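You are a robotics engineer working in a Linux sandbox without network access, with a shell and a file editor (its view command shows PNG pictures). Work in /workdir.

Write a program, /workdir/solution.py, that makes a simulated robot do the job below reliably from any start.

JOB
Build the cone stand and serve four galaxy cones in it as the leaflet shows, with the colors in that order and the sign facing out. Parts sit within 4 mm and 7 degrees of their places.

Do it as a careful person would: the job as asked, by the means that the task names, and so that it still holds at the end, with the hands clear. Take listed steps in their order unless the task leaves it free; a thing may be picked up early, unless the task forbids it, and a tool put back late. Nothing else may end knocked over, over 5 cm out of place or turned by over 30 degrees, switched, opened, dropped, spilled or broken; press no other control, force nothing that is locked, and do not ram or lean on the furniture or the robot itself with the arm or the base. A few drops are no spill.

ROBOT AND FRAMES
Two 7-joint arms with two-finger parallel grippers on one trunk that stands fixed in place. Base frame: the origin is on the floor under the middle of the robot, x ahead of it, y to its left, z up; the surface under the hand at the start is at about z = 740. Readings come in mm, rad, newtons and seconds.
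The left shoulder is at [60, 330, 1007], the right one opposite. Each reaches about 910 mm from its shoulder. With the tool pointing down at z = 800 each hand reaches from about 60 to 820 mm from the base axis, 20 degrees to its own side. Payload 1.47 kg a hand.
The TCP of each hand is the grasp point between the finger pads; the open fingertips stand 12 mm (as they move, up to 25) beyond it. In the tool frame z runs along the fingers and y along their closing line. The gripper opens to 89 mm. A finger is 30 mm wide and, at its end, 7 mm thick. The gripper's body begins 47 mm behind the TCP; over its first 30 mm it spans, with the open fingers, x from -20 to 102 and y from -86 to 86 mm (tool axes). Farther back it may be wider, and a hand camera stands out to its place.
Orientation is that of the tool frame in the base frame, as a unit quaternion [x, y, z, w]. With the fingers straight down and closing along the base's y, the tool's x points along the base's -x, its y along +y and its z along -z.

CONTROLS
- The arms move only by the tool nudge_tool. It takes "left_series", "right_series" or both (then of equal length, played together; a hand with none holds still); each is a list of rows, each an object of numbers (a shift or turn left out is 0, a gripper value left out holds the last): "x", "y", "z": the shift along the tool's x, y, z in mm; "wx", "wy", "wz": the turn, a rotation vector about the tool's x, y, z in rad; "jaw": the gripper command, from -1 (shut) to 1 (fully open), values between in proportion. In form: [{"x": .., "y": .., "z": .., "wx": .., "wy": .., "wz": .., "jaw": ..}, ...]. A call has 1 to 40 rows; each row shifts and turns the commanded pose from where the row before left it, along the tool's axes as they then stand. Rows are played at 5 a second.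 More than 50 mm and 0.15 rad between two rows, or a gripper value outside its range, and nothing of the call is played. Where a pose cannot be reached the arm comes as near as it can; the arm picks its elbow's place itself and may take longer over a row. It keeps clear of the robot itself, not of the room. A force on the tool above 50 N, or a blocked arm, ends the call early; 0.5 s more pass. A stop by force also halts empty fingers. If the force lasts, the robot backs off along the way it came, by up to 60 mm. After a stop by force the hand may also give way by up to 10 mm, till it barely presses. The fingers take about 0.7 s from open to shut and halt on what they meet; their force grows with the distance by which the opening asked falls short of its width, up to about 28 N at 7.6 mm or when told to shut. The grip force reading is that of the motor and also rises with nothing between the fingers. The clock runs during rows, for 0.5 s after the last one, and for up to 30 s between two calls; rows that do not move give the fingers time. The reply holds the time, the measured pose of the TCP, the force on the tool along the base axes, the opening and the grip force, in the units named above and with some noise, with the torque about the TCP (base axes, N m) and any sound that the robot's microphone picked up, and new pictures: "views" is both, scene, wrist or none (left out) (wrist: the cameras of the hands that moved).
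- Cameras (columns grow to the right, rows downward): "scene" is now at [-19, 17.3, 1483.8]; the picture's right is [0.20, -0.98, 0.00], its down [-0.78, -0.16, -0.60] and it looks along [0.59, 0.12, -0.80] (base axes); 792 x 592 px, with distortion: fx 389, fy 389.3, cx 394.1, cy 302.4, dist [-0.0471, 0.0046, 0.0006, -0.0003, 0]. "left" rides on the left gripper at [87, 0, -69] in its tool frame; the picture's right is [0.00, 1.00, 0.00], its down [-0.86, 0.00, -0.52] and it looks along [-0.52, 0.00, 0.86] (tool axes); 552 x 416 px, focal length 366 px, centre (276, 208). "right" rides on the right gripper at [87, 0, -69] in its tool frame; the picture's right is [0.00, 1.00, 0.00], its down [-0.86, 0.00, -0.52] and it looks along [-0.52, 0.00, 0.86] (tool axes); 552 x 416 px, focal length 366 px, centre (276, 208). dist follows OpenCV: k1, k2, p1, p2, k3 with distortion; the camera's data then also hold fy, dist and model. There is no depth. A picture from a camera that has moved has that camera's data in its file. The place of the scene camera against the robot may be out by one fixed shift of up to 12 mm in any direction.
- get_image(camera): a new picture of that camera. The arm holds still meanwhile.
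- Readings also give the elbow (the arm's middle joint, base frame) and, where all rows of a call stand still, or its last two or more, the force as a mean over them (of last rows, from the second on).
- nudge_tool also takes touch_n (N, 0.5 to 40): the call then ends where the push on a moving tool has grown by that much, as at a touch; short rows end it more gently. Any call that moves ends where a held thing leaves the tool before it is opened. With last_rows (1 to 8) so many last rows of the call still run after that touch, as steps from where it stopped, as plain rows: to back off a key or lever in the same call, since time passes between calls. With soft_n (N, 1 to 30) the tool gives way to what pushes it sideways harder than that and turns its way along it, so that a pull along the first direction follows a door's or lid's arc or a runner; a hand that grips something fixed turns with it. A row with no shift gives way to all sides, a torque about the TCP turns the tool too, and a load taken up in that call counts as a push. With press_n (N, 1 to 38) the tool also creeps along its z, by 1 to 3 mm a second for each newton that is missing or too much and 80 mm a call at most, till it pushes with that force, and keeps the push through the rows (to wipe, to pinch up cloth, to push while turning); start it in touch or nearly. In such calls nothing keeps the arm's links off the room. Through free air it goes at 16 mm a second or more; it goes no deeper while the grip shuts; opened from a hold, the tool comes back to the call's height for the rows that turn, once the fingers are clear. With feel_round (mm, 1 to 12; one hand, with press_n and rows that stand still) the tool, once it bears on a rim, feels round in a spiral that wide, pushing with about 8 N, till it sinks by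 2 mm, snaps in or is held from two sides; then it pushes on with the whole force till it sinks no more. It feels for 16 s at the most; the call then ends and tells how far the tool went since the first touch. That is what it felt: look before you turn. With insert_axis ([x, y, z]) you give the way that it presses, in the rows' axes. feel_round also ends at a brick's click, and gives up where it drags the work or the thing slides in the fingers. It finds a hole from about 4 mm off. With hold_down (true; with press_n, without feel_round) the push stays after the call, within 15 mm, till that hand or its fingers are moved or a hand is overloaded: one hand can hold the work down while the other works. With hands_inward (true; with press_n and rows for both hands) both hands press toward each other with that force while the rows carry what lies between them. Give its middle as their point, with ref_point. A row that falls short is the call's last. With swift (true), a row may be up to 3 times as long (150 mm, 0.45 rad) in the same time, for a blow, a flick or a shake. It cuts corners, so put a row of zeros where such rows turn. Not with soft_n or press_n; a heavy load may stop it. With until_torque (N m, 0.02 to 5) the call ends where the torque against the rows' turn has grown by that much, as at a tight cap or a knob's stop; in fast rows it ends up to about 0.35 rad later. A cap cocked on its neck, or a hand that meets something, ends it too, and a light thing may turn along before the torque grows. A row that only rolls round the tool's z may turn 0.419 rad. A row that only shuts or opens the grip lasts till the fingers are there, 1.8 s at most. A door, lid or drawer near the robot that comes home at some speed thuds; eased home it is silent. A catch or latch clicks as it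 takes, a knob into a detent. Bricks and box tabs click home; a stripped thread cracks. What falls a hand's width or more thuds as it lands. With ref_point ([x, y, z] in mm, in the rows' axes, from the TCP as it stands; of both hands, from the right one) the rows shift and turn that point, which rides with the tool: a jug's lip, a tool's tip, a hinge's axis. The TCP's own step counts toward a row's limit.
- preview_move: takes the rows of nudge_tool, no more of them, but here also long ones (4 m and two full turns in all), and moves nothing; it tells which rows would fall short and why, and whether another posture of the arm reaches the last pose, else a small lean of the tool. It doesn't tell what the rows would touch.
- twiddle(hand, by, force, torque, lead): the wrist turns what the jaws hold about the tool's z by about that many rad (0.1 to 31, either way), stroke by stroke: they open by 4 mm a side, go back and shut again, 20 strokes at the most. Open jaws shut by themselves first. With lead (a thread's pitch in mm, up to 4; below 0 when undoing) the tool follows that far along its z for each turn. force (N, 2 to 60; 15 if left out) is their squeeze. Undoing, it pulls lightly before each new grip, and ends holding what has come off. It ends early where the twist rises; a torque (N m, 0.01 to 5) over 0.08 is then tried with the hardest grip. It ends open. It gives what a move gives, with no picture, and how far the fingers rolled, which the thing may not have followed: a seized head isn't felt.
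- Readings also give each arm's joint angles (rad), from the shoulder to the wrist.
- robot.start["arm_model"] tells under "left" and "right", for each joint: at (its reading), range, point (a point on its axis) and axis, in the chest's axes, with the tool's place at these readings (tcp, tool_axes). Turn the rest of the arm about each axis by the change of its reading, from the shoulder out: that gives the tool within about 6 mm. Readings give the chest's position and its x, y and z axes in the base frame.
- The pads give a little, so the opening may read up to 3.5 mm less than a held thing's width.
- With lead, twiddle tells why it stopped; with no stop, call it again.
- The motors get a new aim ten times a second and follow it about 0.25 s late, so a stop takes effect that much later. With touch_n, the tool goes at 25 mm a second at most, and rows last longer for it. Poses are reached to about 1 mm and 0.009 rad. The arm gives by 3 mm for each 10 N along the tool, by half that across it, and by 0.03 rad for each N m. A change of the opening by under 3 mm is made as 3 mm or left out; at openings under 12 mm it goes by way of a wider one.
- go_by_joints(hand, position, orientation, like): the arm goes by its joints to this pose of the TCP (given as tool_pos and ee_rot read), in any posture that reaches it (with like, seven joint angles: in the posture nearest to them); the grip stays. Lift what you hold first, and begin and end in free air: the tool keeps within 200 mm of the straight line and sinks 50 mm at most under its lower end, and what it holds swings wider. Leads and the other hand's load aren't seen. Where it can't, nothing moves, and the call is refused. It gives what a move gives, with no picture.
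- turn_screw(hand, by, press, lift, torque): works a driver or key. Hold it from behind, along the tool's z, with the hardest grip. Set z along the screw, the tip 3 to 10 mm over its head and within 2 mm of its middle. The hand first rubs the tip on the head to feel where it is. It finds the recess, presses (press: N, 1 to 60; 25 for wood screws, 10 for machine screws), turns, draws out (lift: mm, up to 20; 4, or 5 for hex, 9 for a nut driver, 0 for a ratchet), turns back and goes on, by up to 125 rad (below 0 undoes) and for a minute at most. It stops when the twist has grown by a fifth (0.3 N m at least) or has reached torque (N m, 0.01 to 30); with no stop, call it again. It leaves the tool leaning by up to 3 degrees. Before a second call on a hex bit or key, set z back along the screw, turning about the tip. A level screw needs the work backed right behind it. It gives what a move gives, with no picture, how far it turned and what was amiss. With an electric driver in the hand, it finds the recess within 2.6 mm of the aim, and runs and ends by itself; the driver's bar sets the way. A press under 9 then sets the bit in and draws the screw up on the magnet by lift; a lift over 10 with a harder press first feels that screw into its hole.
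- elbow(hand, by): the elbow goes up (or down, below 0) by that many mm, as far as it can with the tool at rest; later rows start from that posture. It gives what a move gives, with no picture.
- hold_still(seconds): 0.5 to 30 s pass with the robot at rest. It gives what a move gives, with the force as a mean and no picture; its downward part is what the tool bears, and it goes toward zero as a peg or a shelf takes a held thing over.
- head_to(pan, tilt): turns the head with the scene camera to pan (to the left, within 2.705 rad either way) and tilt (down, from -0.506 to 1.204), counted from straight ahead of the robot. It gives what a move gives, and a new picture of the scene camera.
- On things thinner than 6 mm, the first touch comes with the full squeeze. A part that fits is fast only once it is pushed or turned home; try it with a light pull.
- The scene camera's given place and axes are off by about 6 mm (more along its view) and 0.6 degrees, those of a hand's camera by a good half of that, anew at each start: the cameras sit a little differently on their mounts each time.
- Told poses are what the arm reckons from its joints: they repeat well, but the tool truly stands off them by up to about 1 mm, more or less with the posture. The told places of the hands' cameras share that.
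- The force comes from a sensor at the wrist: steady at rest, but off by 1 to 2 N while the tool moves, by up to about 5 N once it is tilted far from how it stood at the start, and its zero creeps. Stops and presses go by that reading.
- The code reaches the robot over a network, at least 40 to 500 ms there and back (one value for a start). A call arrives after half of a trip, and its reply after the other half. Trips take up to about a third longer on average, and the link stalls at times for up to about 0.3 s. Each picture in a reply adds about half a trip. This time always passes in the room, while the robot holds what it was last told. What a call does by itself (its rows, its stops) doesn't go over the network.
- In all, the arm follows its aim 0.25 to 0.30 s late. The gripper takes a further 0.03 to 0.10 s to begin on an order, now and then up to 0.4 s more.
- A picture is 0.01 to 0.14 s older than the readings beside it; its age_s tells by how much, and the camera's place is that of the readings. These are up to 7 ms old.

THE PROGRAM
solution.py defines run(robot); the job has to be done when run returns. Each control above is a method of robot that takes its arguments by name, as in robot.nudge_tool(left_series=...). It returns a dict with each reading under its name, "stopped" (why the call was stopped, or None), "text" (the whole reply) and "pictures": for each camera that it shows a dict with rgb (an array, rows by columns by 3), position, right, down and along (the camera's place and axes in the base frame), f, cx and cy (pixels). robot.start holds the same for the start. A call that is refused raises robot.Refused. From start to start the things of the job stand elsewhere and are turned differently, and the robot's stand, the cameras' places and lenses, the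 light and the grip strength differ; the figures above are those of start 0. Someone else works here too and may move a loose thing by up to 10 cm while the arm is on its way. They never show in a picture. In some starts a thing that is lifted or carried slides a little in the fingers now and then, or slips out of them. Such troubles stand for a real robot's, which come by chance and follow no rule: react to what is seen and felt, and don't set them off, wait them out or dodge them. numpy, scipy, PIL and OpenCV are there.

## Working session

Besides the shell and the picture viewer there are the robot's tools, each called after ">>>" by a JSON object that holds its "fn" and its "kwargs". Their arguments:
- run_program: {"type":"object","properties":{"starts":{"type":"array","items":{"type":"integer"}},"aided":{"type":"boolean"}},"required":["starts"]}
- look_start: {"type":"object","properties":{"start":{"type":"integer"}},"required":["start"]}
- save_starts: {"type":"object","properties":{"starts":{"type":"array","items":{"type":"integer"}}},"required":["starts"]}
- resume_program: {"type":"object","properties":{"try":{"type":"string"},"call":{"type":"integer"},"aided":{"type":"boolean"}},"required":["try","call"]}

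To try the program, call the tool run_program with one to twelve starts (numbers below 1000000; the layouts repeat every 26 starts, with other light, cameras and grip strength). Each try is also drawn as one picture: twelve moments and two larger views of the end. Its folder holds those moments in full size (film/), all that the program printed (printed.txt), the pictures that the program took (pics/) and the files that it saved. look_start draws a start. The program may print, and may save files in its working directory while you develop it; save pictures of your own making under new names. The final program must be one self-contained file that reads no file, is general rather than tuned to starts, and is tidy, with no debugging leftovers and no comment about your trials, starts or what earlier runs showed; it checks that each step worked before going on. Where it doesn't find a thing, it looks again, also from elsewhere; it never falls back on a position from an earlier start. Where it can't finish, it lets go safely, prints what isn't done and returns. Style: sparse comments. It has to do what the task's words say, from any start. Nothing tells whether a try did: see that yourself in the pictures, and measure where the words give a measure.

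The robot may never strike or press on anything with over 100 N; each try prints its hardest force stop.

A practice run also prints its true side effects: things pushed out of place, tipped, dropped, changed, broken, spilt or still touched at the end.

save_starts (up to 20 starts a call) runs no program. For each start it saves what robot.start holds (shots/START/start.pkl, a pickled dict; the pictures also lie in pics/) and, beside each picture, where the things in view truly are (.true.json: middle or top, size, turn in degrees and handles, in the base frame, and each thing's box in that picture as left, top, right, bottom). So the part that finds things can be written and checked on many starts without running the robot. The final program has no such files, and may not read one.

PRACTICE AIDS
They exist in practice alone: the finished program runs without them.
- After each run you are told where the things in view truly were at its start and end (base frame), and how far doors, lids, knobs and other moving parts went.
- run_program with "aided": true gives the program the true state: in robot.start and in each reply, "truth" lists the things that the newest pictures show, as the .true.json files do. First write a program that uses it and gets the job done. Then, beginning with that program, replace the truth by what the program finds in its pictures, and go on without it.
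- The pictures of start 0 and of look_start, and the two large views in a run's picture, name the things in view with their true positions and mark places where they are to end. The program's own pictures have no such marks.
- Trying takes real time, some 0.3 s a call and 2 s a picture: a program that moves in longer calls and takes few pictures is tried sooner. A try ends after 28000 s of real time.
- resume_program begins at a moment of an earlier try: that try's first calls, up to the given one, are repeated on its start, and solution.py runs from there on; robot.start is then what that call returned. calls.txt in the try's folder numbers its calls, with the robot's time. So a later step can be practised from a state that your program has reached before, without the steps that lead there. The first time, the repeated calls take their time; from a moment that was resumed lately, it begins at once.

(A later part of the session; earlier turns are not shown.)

View /tmp/a.png

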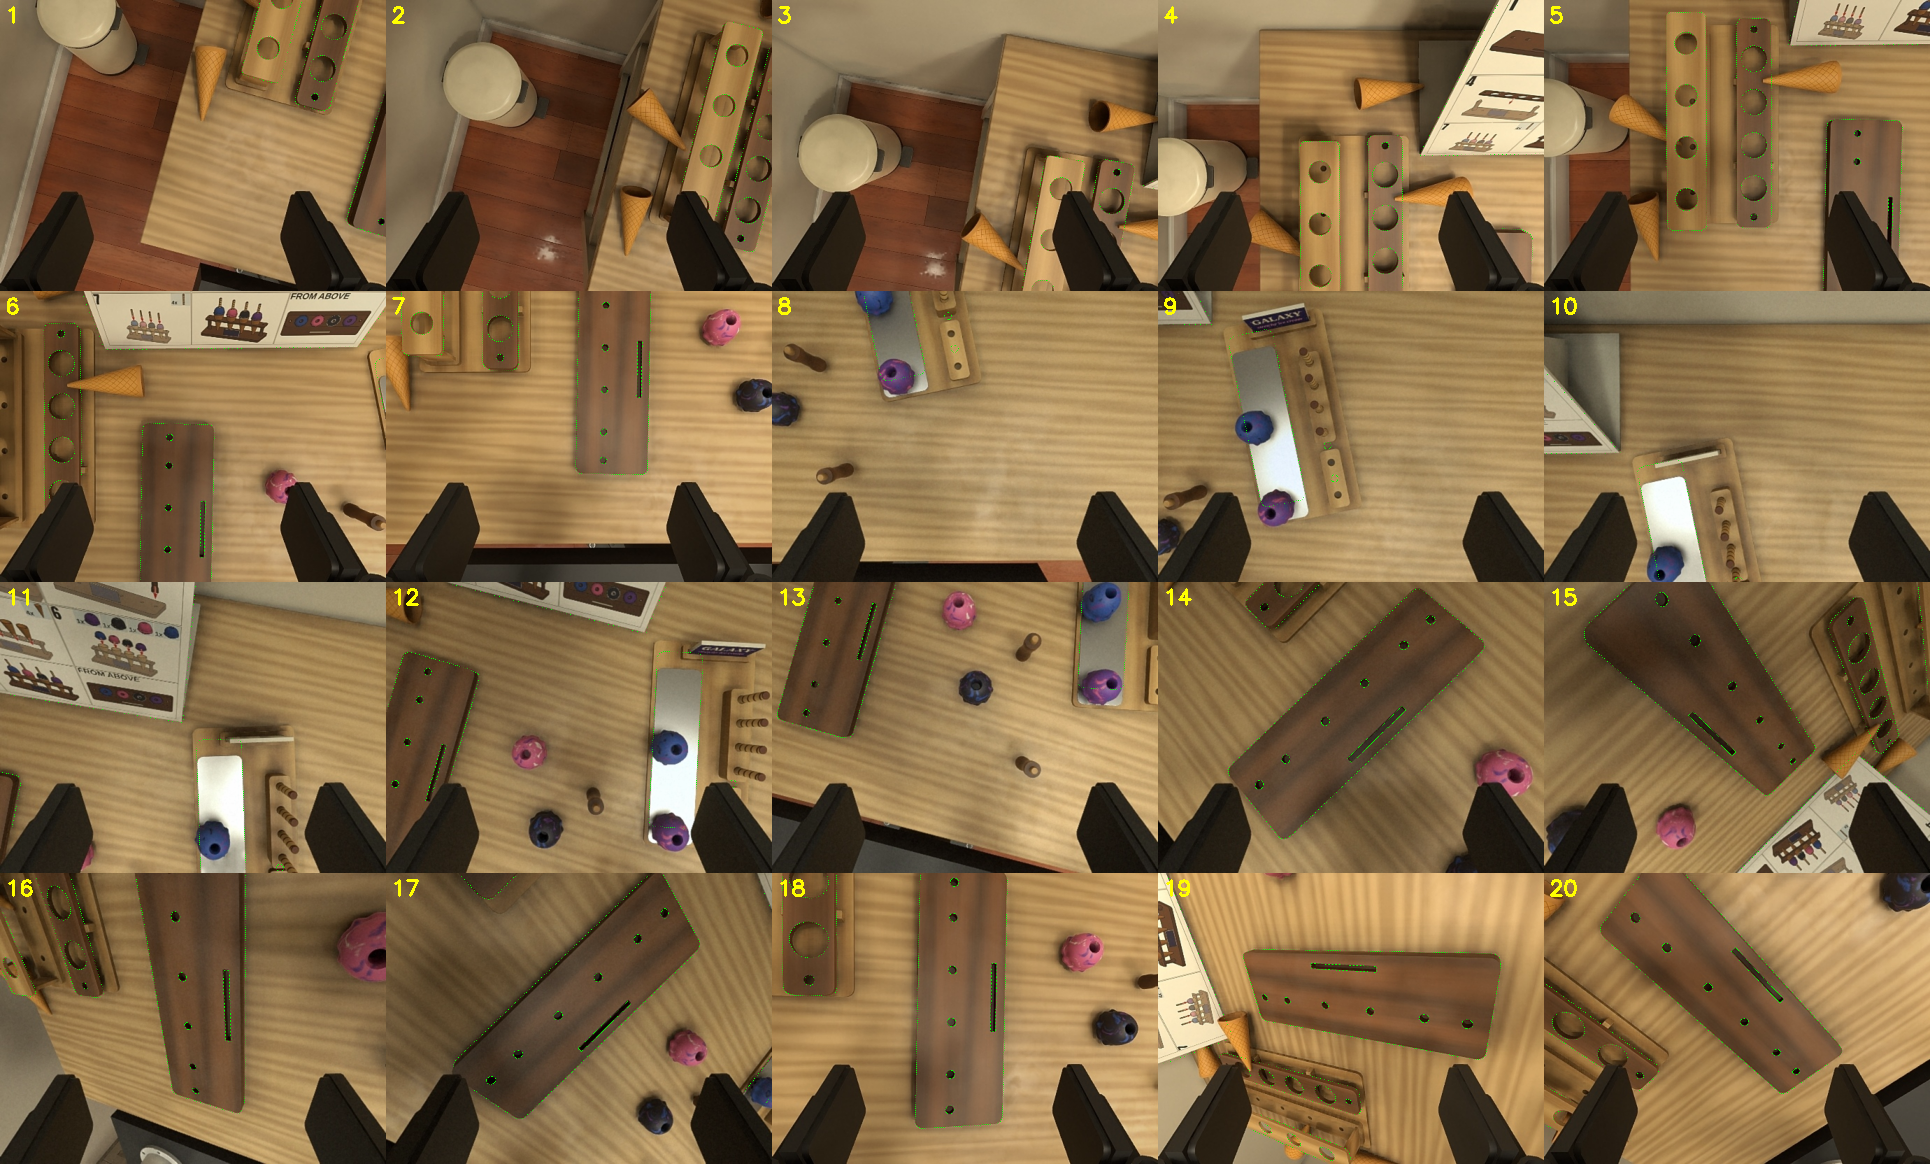

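```bash
cd /workdir; ls -la dev dev/src; wc -l dev/src/*.py; ls runs | tail -30
```

```text
dev:
total 324
drwxr-xr-x 3 agent agent  4096 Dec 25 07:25 .
drwxr-xr-x 8 agent agent  4096 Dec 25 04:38 ..
-rw-r--r-- 1 agent agent   494 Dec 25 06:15 build.py
-rw-r--r-- 1 agent agent 13253 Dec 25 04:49 cal.pkl
-rw-r--r-- 1 agent agent   470 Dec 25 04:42 data.py
-rw-r--r-- 1 agent agent  3658 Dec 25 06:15 h.py
-rw-r--r-- 1 agent agent  1101 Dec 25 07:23 lib.py
-rw-r--r-- 1 agent agent   398 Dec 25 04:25 mont.py
-rw-r--r-- 1 agent agent  1549 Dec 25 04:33 ortho.py
-rw-r--r-- 1 agent agent   741 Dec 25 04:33 sheet.py
drwxr-xr-x 2 agent agent  4096 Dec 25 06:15 src
-rw-r--r-- 1 agent agent   322 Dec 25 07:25 t_all.py
-rw-r--r-- 1 agent agent   951 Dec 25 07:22 t_arm.py
-rw-r--r-- 1 agent agent   414 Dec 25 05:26 t_ball.py
-rw-r--r-- 1 agent agent  1801 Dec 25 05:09 t_board.py
-rw-r--r-- 1 agent agent  1181 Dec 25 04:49 t_cal.py
-rw-r--r-- 1 agent agent   356 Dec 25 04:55 t_cue.py
-rw-r--r-- 1 agent agent   418 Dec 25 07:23 t_ev.py
-rw-r--r-- 1 agent agent  1779 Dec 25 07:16 t_far.py
-rw-r--r-- 1 agent agent  1423 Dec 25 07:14 t_map.py
-rw-r--r-- 1 agent agent   243 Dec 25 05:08 t_over.py
-rw-r--r-- 1 agent agent   277 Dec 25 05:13 t_over2.py
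-rw-r--r-- 1 agent agent  1506 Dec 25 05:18 t_plan.py
-rw-r--r-- 1 agent agent   150 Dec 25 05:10 t_prof.py
-rw-r--r-- 1 agent agent   827 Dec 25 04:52 t_reach.py
-rw-r--r-- 1 agent agent  1365 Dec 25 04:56 t_search.py
-rw-r--r-- 1 agent agent   175 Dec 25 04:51 t_show.py
-rw-r--r-- 1 agent agent   545 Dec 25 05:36 t_sign.py
-rw-r--r-- 1 agent agent  2124 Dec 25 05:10 t_survey.py
-rw-r--r-- 1 agent agent  1445 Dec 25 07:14 t_true.py
-rw-r--r-- 1 agent agent   104 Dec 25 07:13 t_truth.py
-rw-r--r-- 1 agent agent 87793 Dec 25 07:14 true_worlds.pkl
-rw-r--r-- 1 agent agent 89293 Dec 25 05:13 worlds.pkl
-rw-r--r-- 1 agent agent  1533 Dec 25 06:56 x1.py
-rw-r--r-- 1 agent agent  4609 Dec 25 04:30 xlib.py

dev/src:
total 88
drwxr-xr-x 2 agent agent  4096 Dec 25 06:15 .
drwxr-xr-x 3 agent agent  4096 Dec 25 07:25 ..
-rw-r--r-- 1 agent agent  4315 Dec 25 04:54 a_geometry.py
-rw-r--r-- 1 agent agent  8383 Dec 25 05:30 b_models.py
-rw-r--r-- 1 agent agent 12890 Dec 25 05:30 c_vision.py
-rw-r--r-- 1 agent agent  6013 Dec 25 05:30 d_search.py
-rw-r--r-- 1 agent agent 10545 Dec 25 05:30 e_arm.py
-rw-r--r-- 1 agent agent  6053 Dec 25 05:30 f_grips.py
-rw-r--r-- 1 agent agent 13021 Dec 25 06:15 g_job.py
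  131 dev/src/a_geometry.py
  161 dev/src/b_models.py
  241 dev/src/c_vision.py
  114 dev/src/d_search.py
  209 dev/src/e_arm.py
  108 dev/src/f_grips.py
  281 dev/src/g_job.py
 1245 total
008_start5
008_start6
008_start7
008_start8
008_start9
009_start15
009_start16
009_start17
009_start18
009_start19
009_start20
009_start21
009_start22
009_start23
009_start24
009_start25
010_start17
011_start7
012_start7
013_start7
014_start7
015_start7
016_start7
017_start7
018_start7
019_start7
020_start10
020_start12
020_start13
020_start2
```

```bash
cd /workdir/dev; cat src/a_geometry.py src/b_models.py
```

```text
"""Builds the cone stand and serves four galaxy cones in it. Lengths are in mm."""
import itertools

import cv2
import numpy as np
from scipy.optimize import least_squares, linear_sum_assignment
from scipy.spatial.transform import Rotation

TABLE = 740.0
UP = np.array([0.0, 0.0, 1.0])
HANDS = ("left", "right")


# ---------------------------------------------------------------- geometry

def unit(v):
    v = np.asarray(v, float)
    return v / np.maximum(np.linalg.norm(v, axis=-1, keepdims=True), 1e-12)


def pose(R=np.eye(3), p=(0, 0, 0)):
    R, p = np.asarray(R, float), np.asarray(p, float)
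    T = np.zeros(np.broadcast_shapes(R.shape[:-2], p.shape[:-1]) + (4, 4))
    T[..., :3, :3], T[..., :3, 3], T[..., 3, 3] = R, p, 1
    return T


def shift(x=0, y=0, z=0):
    return pose(p=np.stack(np.broadcast_arrays(x, y, z), -1))


def turn(axis, degrees):
    v = np.radians(np.asarray(degrees, float))[..., None] * np.eye(3)["xyz".index(axis)]
    return pose(Rotation.from_rotvec(v.reshape(-1, 3)).as_matrix().reshape(v.shape + (3,)))


def twist(d):
    return pose(Rotation.from_rotvec(d[3:6]).as_matrix(), d[:3])


def untwist(T):
    return np.r_[T[:3, 3], Rotation.from_matrix(T[:3, :3]).as_rotvec()]


def inverse(T):
    R = np.swapaxes(T[..., :3, :3], -1, -2)
    return pose(R, -(R @ T[..., :3, 3:])[..., 0])


def carry(T, points):
    return np.asarray(points) @ np.swapaxes(T[..., :3, :3], -1, -2) + T[..., None, :3, 3]


def moved(T, by):
    return pose(p=by) @ T


def frame(z, x, p=(0, 0, 0)):
    z, x = unit(z), np.asarray(x, float)
    x = unit(x - z * (x @ z) + 1e-6 * np.cross(z, [0.3, 0.5, 0.8]))
    return pose(np.c_[x, np.cross(z, x), z], p)


def heading(v):
    return np.degrees(np.arctan2(v[..., 1], v[..., 0]))


def angle(u, v):
    return np.degrees(np.arccos(np.clip((unit(u) * unit(v)).sum(-1), -1, 1)))


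def distance(A, B):
    return np.linalg.norm(A[..., :3, 3] - B[..., :3, 3], axis=-1)


def grid(*axes):
    return np.stack(np.meshgrid(*axes, indexing="ij"), -1).reshape(-1, len(axes)).astype(float)


def ring(radius, z=0.0, count=24, x=0.0, y=0.0):
    a = np.arange(count) * 2 * np.pi / count
    return np.c_[x + radius * np.cos(a), y + radius * np.sin(a), np.full(count, z)]


def spaced(low, high, step):
    return np.linspace(low, high, max(2, int(np.ceil((high - low) / step)) + 1))


def scattered(points, count):
    """Some of the points, as far from each other as may be."""
    chosen, gaps = [], np.linalg.norm(points - points.mean(0), axis=1)
    for _ in range(count):
        chosen.append(points[gaps.argmax()])
        gaps = np.minimum(gaps if len(chosen) > 1 else np.inf, np.linalg.norm(points - chosen[-1], axis=1))
    return np.array(chosen)


class Box:
    def __init__(self, x, y, z, corner=0.0):
        self.low, self.high = np.array([x, y, z], float).T
        self.corners = np.unique(np.vstack([
            ring(corner, h, 16, a, b) for a in (x[0] + corner, x[1] - corner)
            for b in (y[0] + corner, y[1] - corner) for h in z]), axis=0)

    def gap(self, points):
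        d = np.maximum(self.low - points, points - self.high)
        return np.linalg.norm(np.maximum(d, 0), axis=-1) + np.minimum(d.max(-1), 0)

    def skin(self, step):
        points = grid(*[spaced(a, b, step) for a, b in zip(self.low, self.high)])
        return points[self.gap(points) > -1e-6]


class Lathe:
    """A convex body of revolution about z, given as (height, radius) pairs."""

    def __init__(self, *profile):
        self.h, self.r = np.array(sorted(profile), float).T
        self.low = np.array([-self.r.max(), -self.r.max(), self.h[0]])
        self.high = np.array([self.r.max(), self.r.max(), self.h[-1]])
        self.corners = np.vstack([ring(r, h, 48) for h, r in profile])

    def gap(self, points):
        r, h = np.hypot(points[..., 0], points[..., 1]), points[..., 2]
        slope = np.diff(self.r) / np.diff(self.h)
        side = ((r[..., None] - self.r[:-1] - slope * (h[..., None] - self.h[:-1])) / np.hypot(1, slope)).max(-1)
        return np.maximum(side, np.maximum(self.h[0] - h, h - self.h[-1]))

    def skin(self, step):
        rings = [(np.interp(h, self.h, self.r), h) for h in spaced(self.h[0], self.h[-1], step)]
        return np.vstack([ring(r, h, max(6, int(6.3 * r / step))) for r, h in rings])
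# ---------------------------------------------------------------- what the things look like

class Model:
    """solids: convex pieces, of which the first few are shown as an outline; rims: (loop, normal, cue) of inner
    edges; probes: for a flat thing, points on it and points beside it."""

    def __init__(self, cue, solids, rims=(), shown=None, probes=None):
        self.cue, self.solids, self.rims, self.shown = cue, solids, rims, solids[:shown]
        self.skin = np.vstack([s.skin(5.0) for s in solids])
        self.radius = np.linalg.norm(self.skin, axis=1).max()
        self.shell = scattered(self.skin, 160)
        self.bounds = grid(*zip(self.skin.min(0), self.skin.max(0)))
        if probes is None:
            self.hull = scattered(np.vstack([s.corners for s in self.shown]), 32)
            probes = scattered(np.vstack([s.skin(3.0) for s in self.shown]), 40) * [0.6, 0.6, 0.8], None
        self.core, self.beside = probes


def loop(x, y, z):
    return np.array([[x[0], y[0], z], [x[1], y[0], z], [x[1], y[1], z], [x[0], y[1], z]], float)


def plate(x, y, z, holes=()):
    """Probes of a plate with wide holes at these x."""
    def patch(margin):
        return grid(spaced(x[0] - margin, x[1] + margin, 24), spaced(y[0] - margin, y[1] + margin, 24), [z])

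    inside, outside = patch(-4), patch(9)
    outside = outside[Box(x, y, (z - 1, z + 1)).gap(outside) > 0]
    for hole in holes:
        inside = inside[np.hypot(inside[:, 0] - hole, inside[:, 1]) > 22.5]
        outside = np.vstack([outside, ring(9, z, 4, hole)])
    return inside, outside


PILLAR_X, CONE_X, ROW_Y, SLOT_Y = (-148, 148), (-102, -34, 34, 102), 14, -42
RACK_X, WAFER_X, BLOCK_X = (-111, -37, 37, 111), (-35, 1, 37, 73), (-135.5, -83.5)
COLOURS = {"blue": (-0.41, -0.86), "pink": (0.44, -0.58), "black": (-0.15, -0.46), "purple": (0.22, -0.90)}
LEAN = np.radians(28.0)
PAGE = frame([-np.cos(LEAN), 0, np.sin(LEAN)], [0, -1, 0], [0, 0, 2])

MODELS = {
    "base": Model("wood", [Box((-170, 170), (-58, 58), (-9, 9), 10)],
                  [(ring(5.5, 9, 24, x, ROW_Y), UP, "dark") for x in PILLAR_X + CONE_X]
                  + [(loop((-45.75, 45.75), (SLOT_Y - 3.5, SLOT_Y + 3.5), 9), UP, "dark")],
                  probes=plate((-170, 170), (-58, 58), 9)),
    "rail": Model("wood", [Box((-165, 165), (-27, 27), (-4, 4), 10)],
                  [(ring(5.6, 4, 24, x), UP, "any") for x in PILLAR_X]
                  + [(ring(20.5, 4, 48, x), UP, "any") for x in CONE_X],
                  probes=plate((-165, 165), (-27, 27), 4, CONE_X)),
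    "sign": Model("sign", [Box((-45, 45), (-3, 3), (-26, 26))], [(loop((-45, 45), (-3, 3), 26), UP, "paper")]),
    "pillar": Model("wood", [Lathe((-33, 11), (-21, 11), (-16, 9)), Lathe((-16, 9), (16, 9)),
                             Lathe((16, 9), (21, 11), (33, 11)),
                             Lathe((-42, 3.8), (-40, 5), (-33, 5)), Lathe((33, 5), (40, 5), (42, 3.8))], shown=3),
    "cone": Model("cone", [Lathe((-57.5, 2), (52, 25.2), (57.5, 25.5))], [(ring(25.5, 57.5, 48), UP, "any")]),
    "ball": Model("ball", [Lathe((-22.5, 16), (-13.5, 25.8), (-11, 26.5), (-3, 25.3), (3, 24.3), (10, 21.7), (16, 17.5),
                                 (20, 12.5), (22.5, 7.5))], [(ring(7.2, 22.5, 32), UP, "dark")]),
    "wafer": Model("any", [Lathe((-37.5, 5.5), (37.5, 5.5))], [(ring(5.5, 37.5, 24), UP, "cap")]),
    "cone board": Model("any", [Box((-155, 155), (22, 78), (62, 68), 8), Box((-165, 165), (-90, 91), (0, 6), 8),
                                Box((-155, 155), (22, 78), (6, 12)),
                                *[Box((x - 4, x + 4), (24, 76), (6, 62)) for x in (-150, 150)],
                                *[Box((x - 5, x + 5), (-86, -17), (6, 20)) for x in (-68, 68)],
                                *[Box((x - 5, x + 5), y, (20, 26)) for x in (-68, 68) for y in ((-86, -80), (-23, -17))]],
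                        [(ring(16, 68, 40, x, 50), UP, "any") for x in RACK_X], shown=1),
    "topping board": Model("metal", [Box((-160, 119.5), (4, 76), (6, 9), 10), Box((-166, 166), (-82, 83), (0, 6), 8),
                                     Box((-156, -63), (-64, -32), (6, 18)), Box((-51, 89), (-64, -32), (6, 30)),
                                     Box((134, 158), (-68, 38), (6, 18))],
                           [(ring(5.6, 18, 24, x, -48), UP, "dark") for x in BLOCK_X], shown=1,
                           probes=plate((-160, 119.5), (4, 76), 9)),
    "leaflet": Model("paper", [Box((0, 202), (-212, 212), (0, 3))]
                     + [Box((h * np.tan(LEAN), 202), (-212, 212), (h, h + 19)) for h in range(0, 250, 19)],
                     [(carry(PAGE, loop((-212, 212), (0, 297), 0)), PAGE[:3, 2], "paper")], shown=0,
                     probes=(carry(PAGE, grid(spaced(-207, 207, 23), [5, 12, 85], [0])),
                             np.vstack([grid([-12, -5], spaced(-200, 200, 40), [0]),
                                        carry(PAGE, grid([-226, -218, 218, 226], [5, 20, 35, 50], [0]))]))),
}


class Thing:
    def __init__(self, kind, T, colour=None):
        self.kind, self.T, self.colour, self.model = kind, T, colour, MODELS[kind]

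    def __str__(self):
        return f"{self.colour} {self.kind}" if self.colour else self.kind

    @property
    def p(self):
        return self.T[:3, 3]

    @property
    def axis(self):
        return self.T[:3, 2]

    def at(self, T):
        return Thing(self.kind, T, self.colour)

    def gap(self, points):
        local = (points - self.p) @ self.T[:3, :3]
        return np.min([s.gap(local) for s in self.model.solids], 0)


def clearance(points, things, limit=20.0):
    """Distance of each point from the table and the things, up to a limit."""
    flat = points.reshape(-1, 3)
    gaps = np.minimum(flat[:, 2] - TABLE, limit)
    low, high = flat.min(0), flat.max(0)
    for thing in things:
        extent = carry(thing.T, thing.model.bounds)
        a, b = extent.min(0) - limit, extent.max(0) + limit
        if (a < high).all() and (b > low).all():
            near = np.flatnonzero(flat[:, 2] < b[2])
            near = near[((flat[near] > a) & (flat[near] < b)).all(1)]
            if len(near):
                gaps[near] = np.minimum(gaps[near], thing.gap(flat[near]))
    return gaps.reshape(points.shape[:-1])


# ---------------------------------------------------------------- the gripper

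OPEN = 88.9
CAMERA = frame([-0.517, 0, 0.856], [0, 1, 0], [87, 0, -70])
HAND_BODY = [Box((-22, 22), (-54, 54), (-75, -47)), Box((-30, 30), (-54, 54), (-110, -75)),
             Box((-38, 38), (-54, 54), (-175, -110)), Box((-57, -30), (-22, 22), (-130, -76)),
             Box((72, 112), (-15, 15), (-112, -62)), Box((38, 75), (-7, 7), (-135, -95))]


def fingertip(gap):
    """How far the fingertips stand beyond the TCP at this opening."""
    return np.sqrt(55.0 ** 2 - (gap / 2 - 9) ** 2) - 30.0


def finger_boxes(gap):
    tip, g = fingertip(gap), gap / 2
    boxes = [((-15.5, 15.5), (g, g + 7), (tip - 18, tip)), ((-15.5, 15.5), (g, g + 10), (tip - 37, tip - 18)),
             ((-15.5, 15.5), (g, g + 18), (tip - 46, tip - 37)), ((-12, 12), (g + 2, g + 26), (tip - 54, tip - 46)),
             ((-12, 12), (g + 2, g + 35), (tip - 64, tip - 54)), ((-7, 7), (g + 10, g + 43), (-90, tip - 64))]
    return [Box(x, sorted(side * np.array(y)), z) for x, y, z in boxes for side in (1, -1)]


def outer_skin(boxes, step):
    points = np.vstack([box.skin(step) for box in boxes])
    points = points[np.min([box.gap(points) for box in boxes], 0) > -1e-6]
    return points[np.unique((points / (0.45 * step)).round(), axis=0, return_index=True)[1]]


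BODY_SKIN = outer_skin(HAND_BODY, 19.0)
FINGER_SKIN = np.vstack([outer_skin(finger_boxes(0)[0:4:2], 9.5), outer_skin(finger_boxes(0)[4::2], 16.0)])
FINGER_SKIN[:, 2] -= fingertip(0)
SKIN_MARGIN = np.r_[np.tile(np.where(FINGER_SKIN[:, 2] < -38, 2.0, 0.0), 2), np.full(len(BODY_SKIN), 5.0)]


def hand_skin(gap):
    """Points on the gripper in the tool frame, for one opening or many."""
    gap = np.asarray(gap, float)[..., None]
    finger = FINGER_SKIN + np.stack([0 * gap, gap / 2, fingertip(gap)], -1)
    body = np.broadcast_to(BODY_SKIN, gap.shape[:-1] + BODY_SKIN.shape)
    return np.concatenate([finger, finger * [1, -1, 1], body], -2)


def hand_room(T, gap, things, limit=15.0):
    return (clearance(carry(T, hand_skin(gap)), things, limit + 5) - SKIN_MARGIN).min(-1)
```

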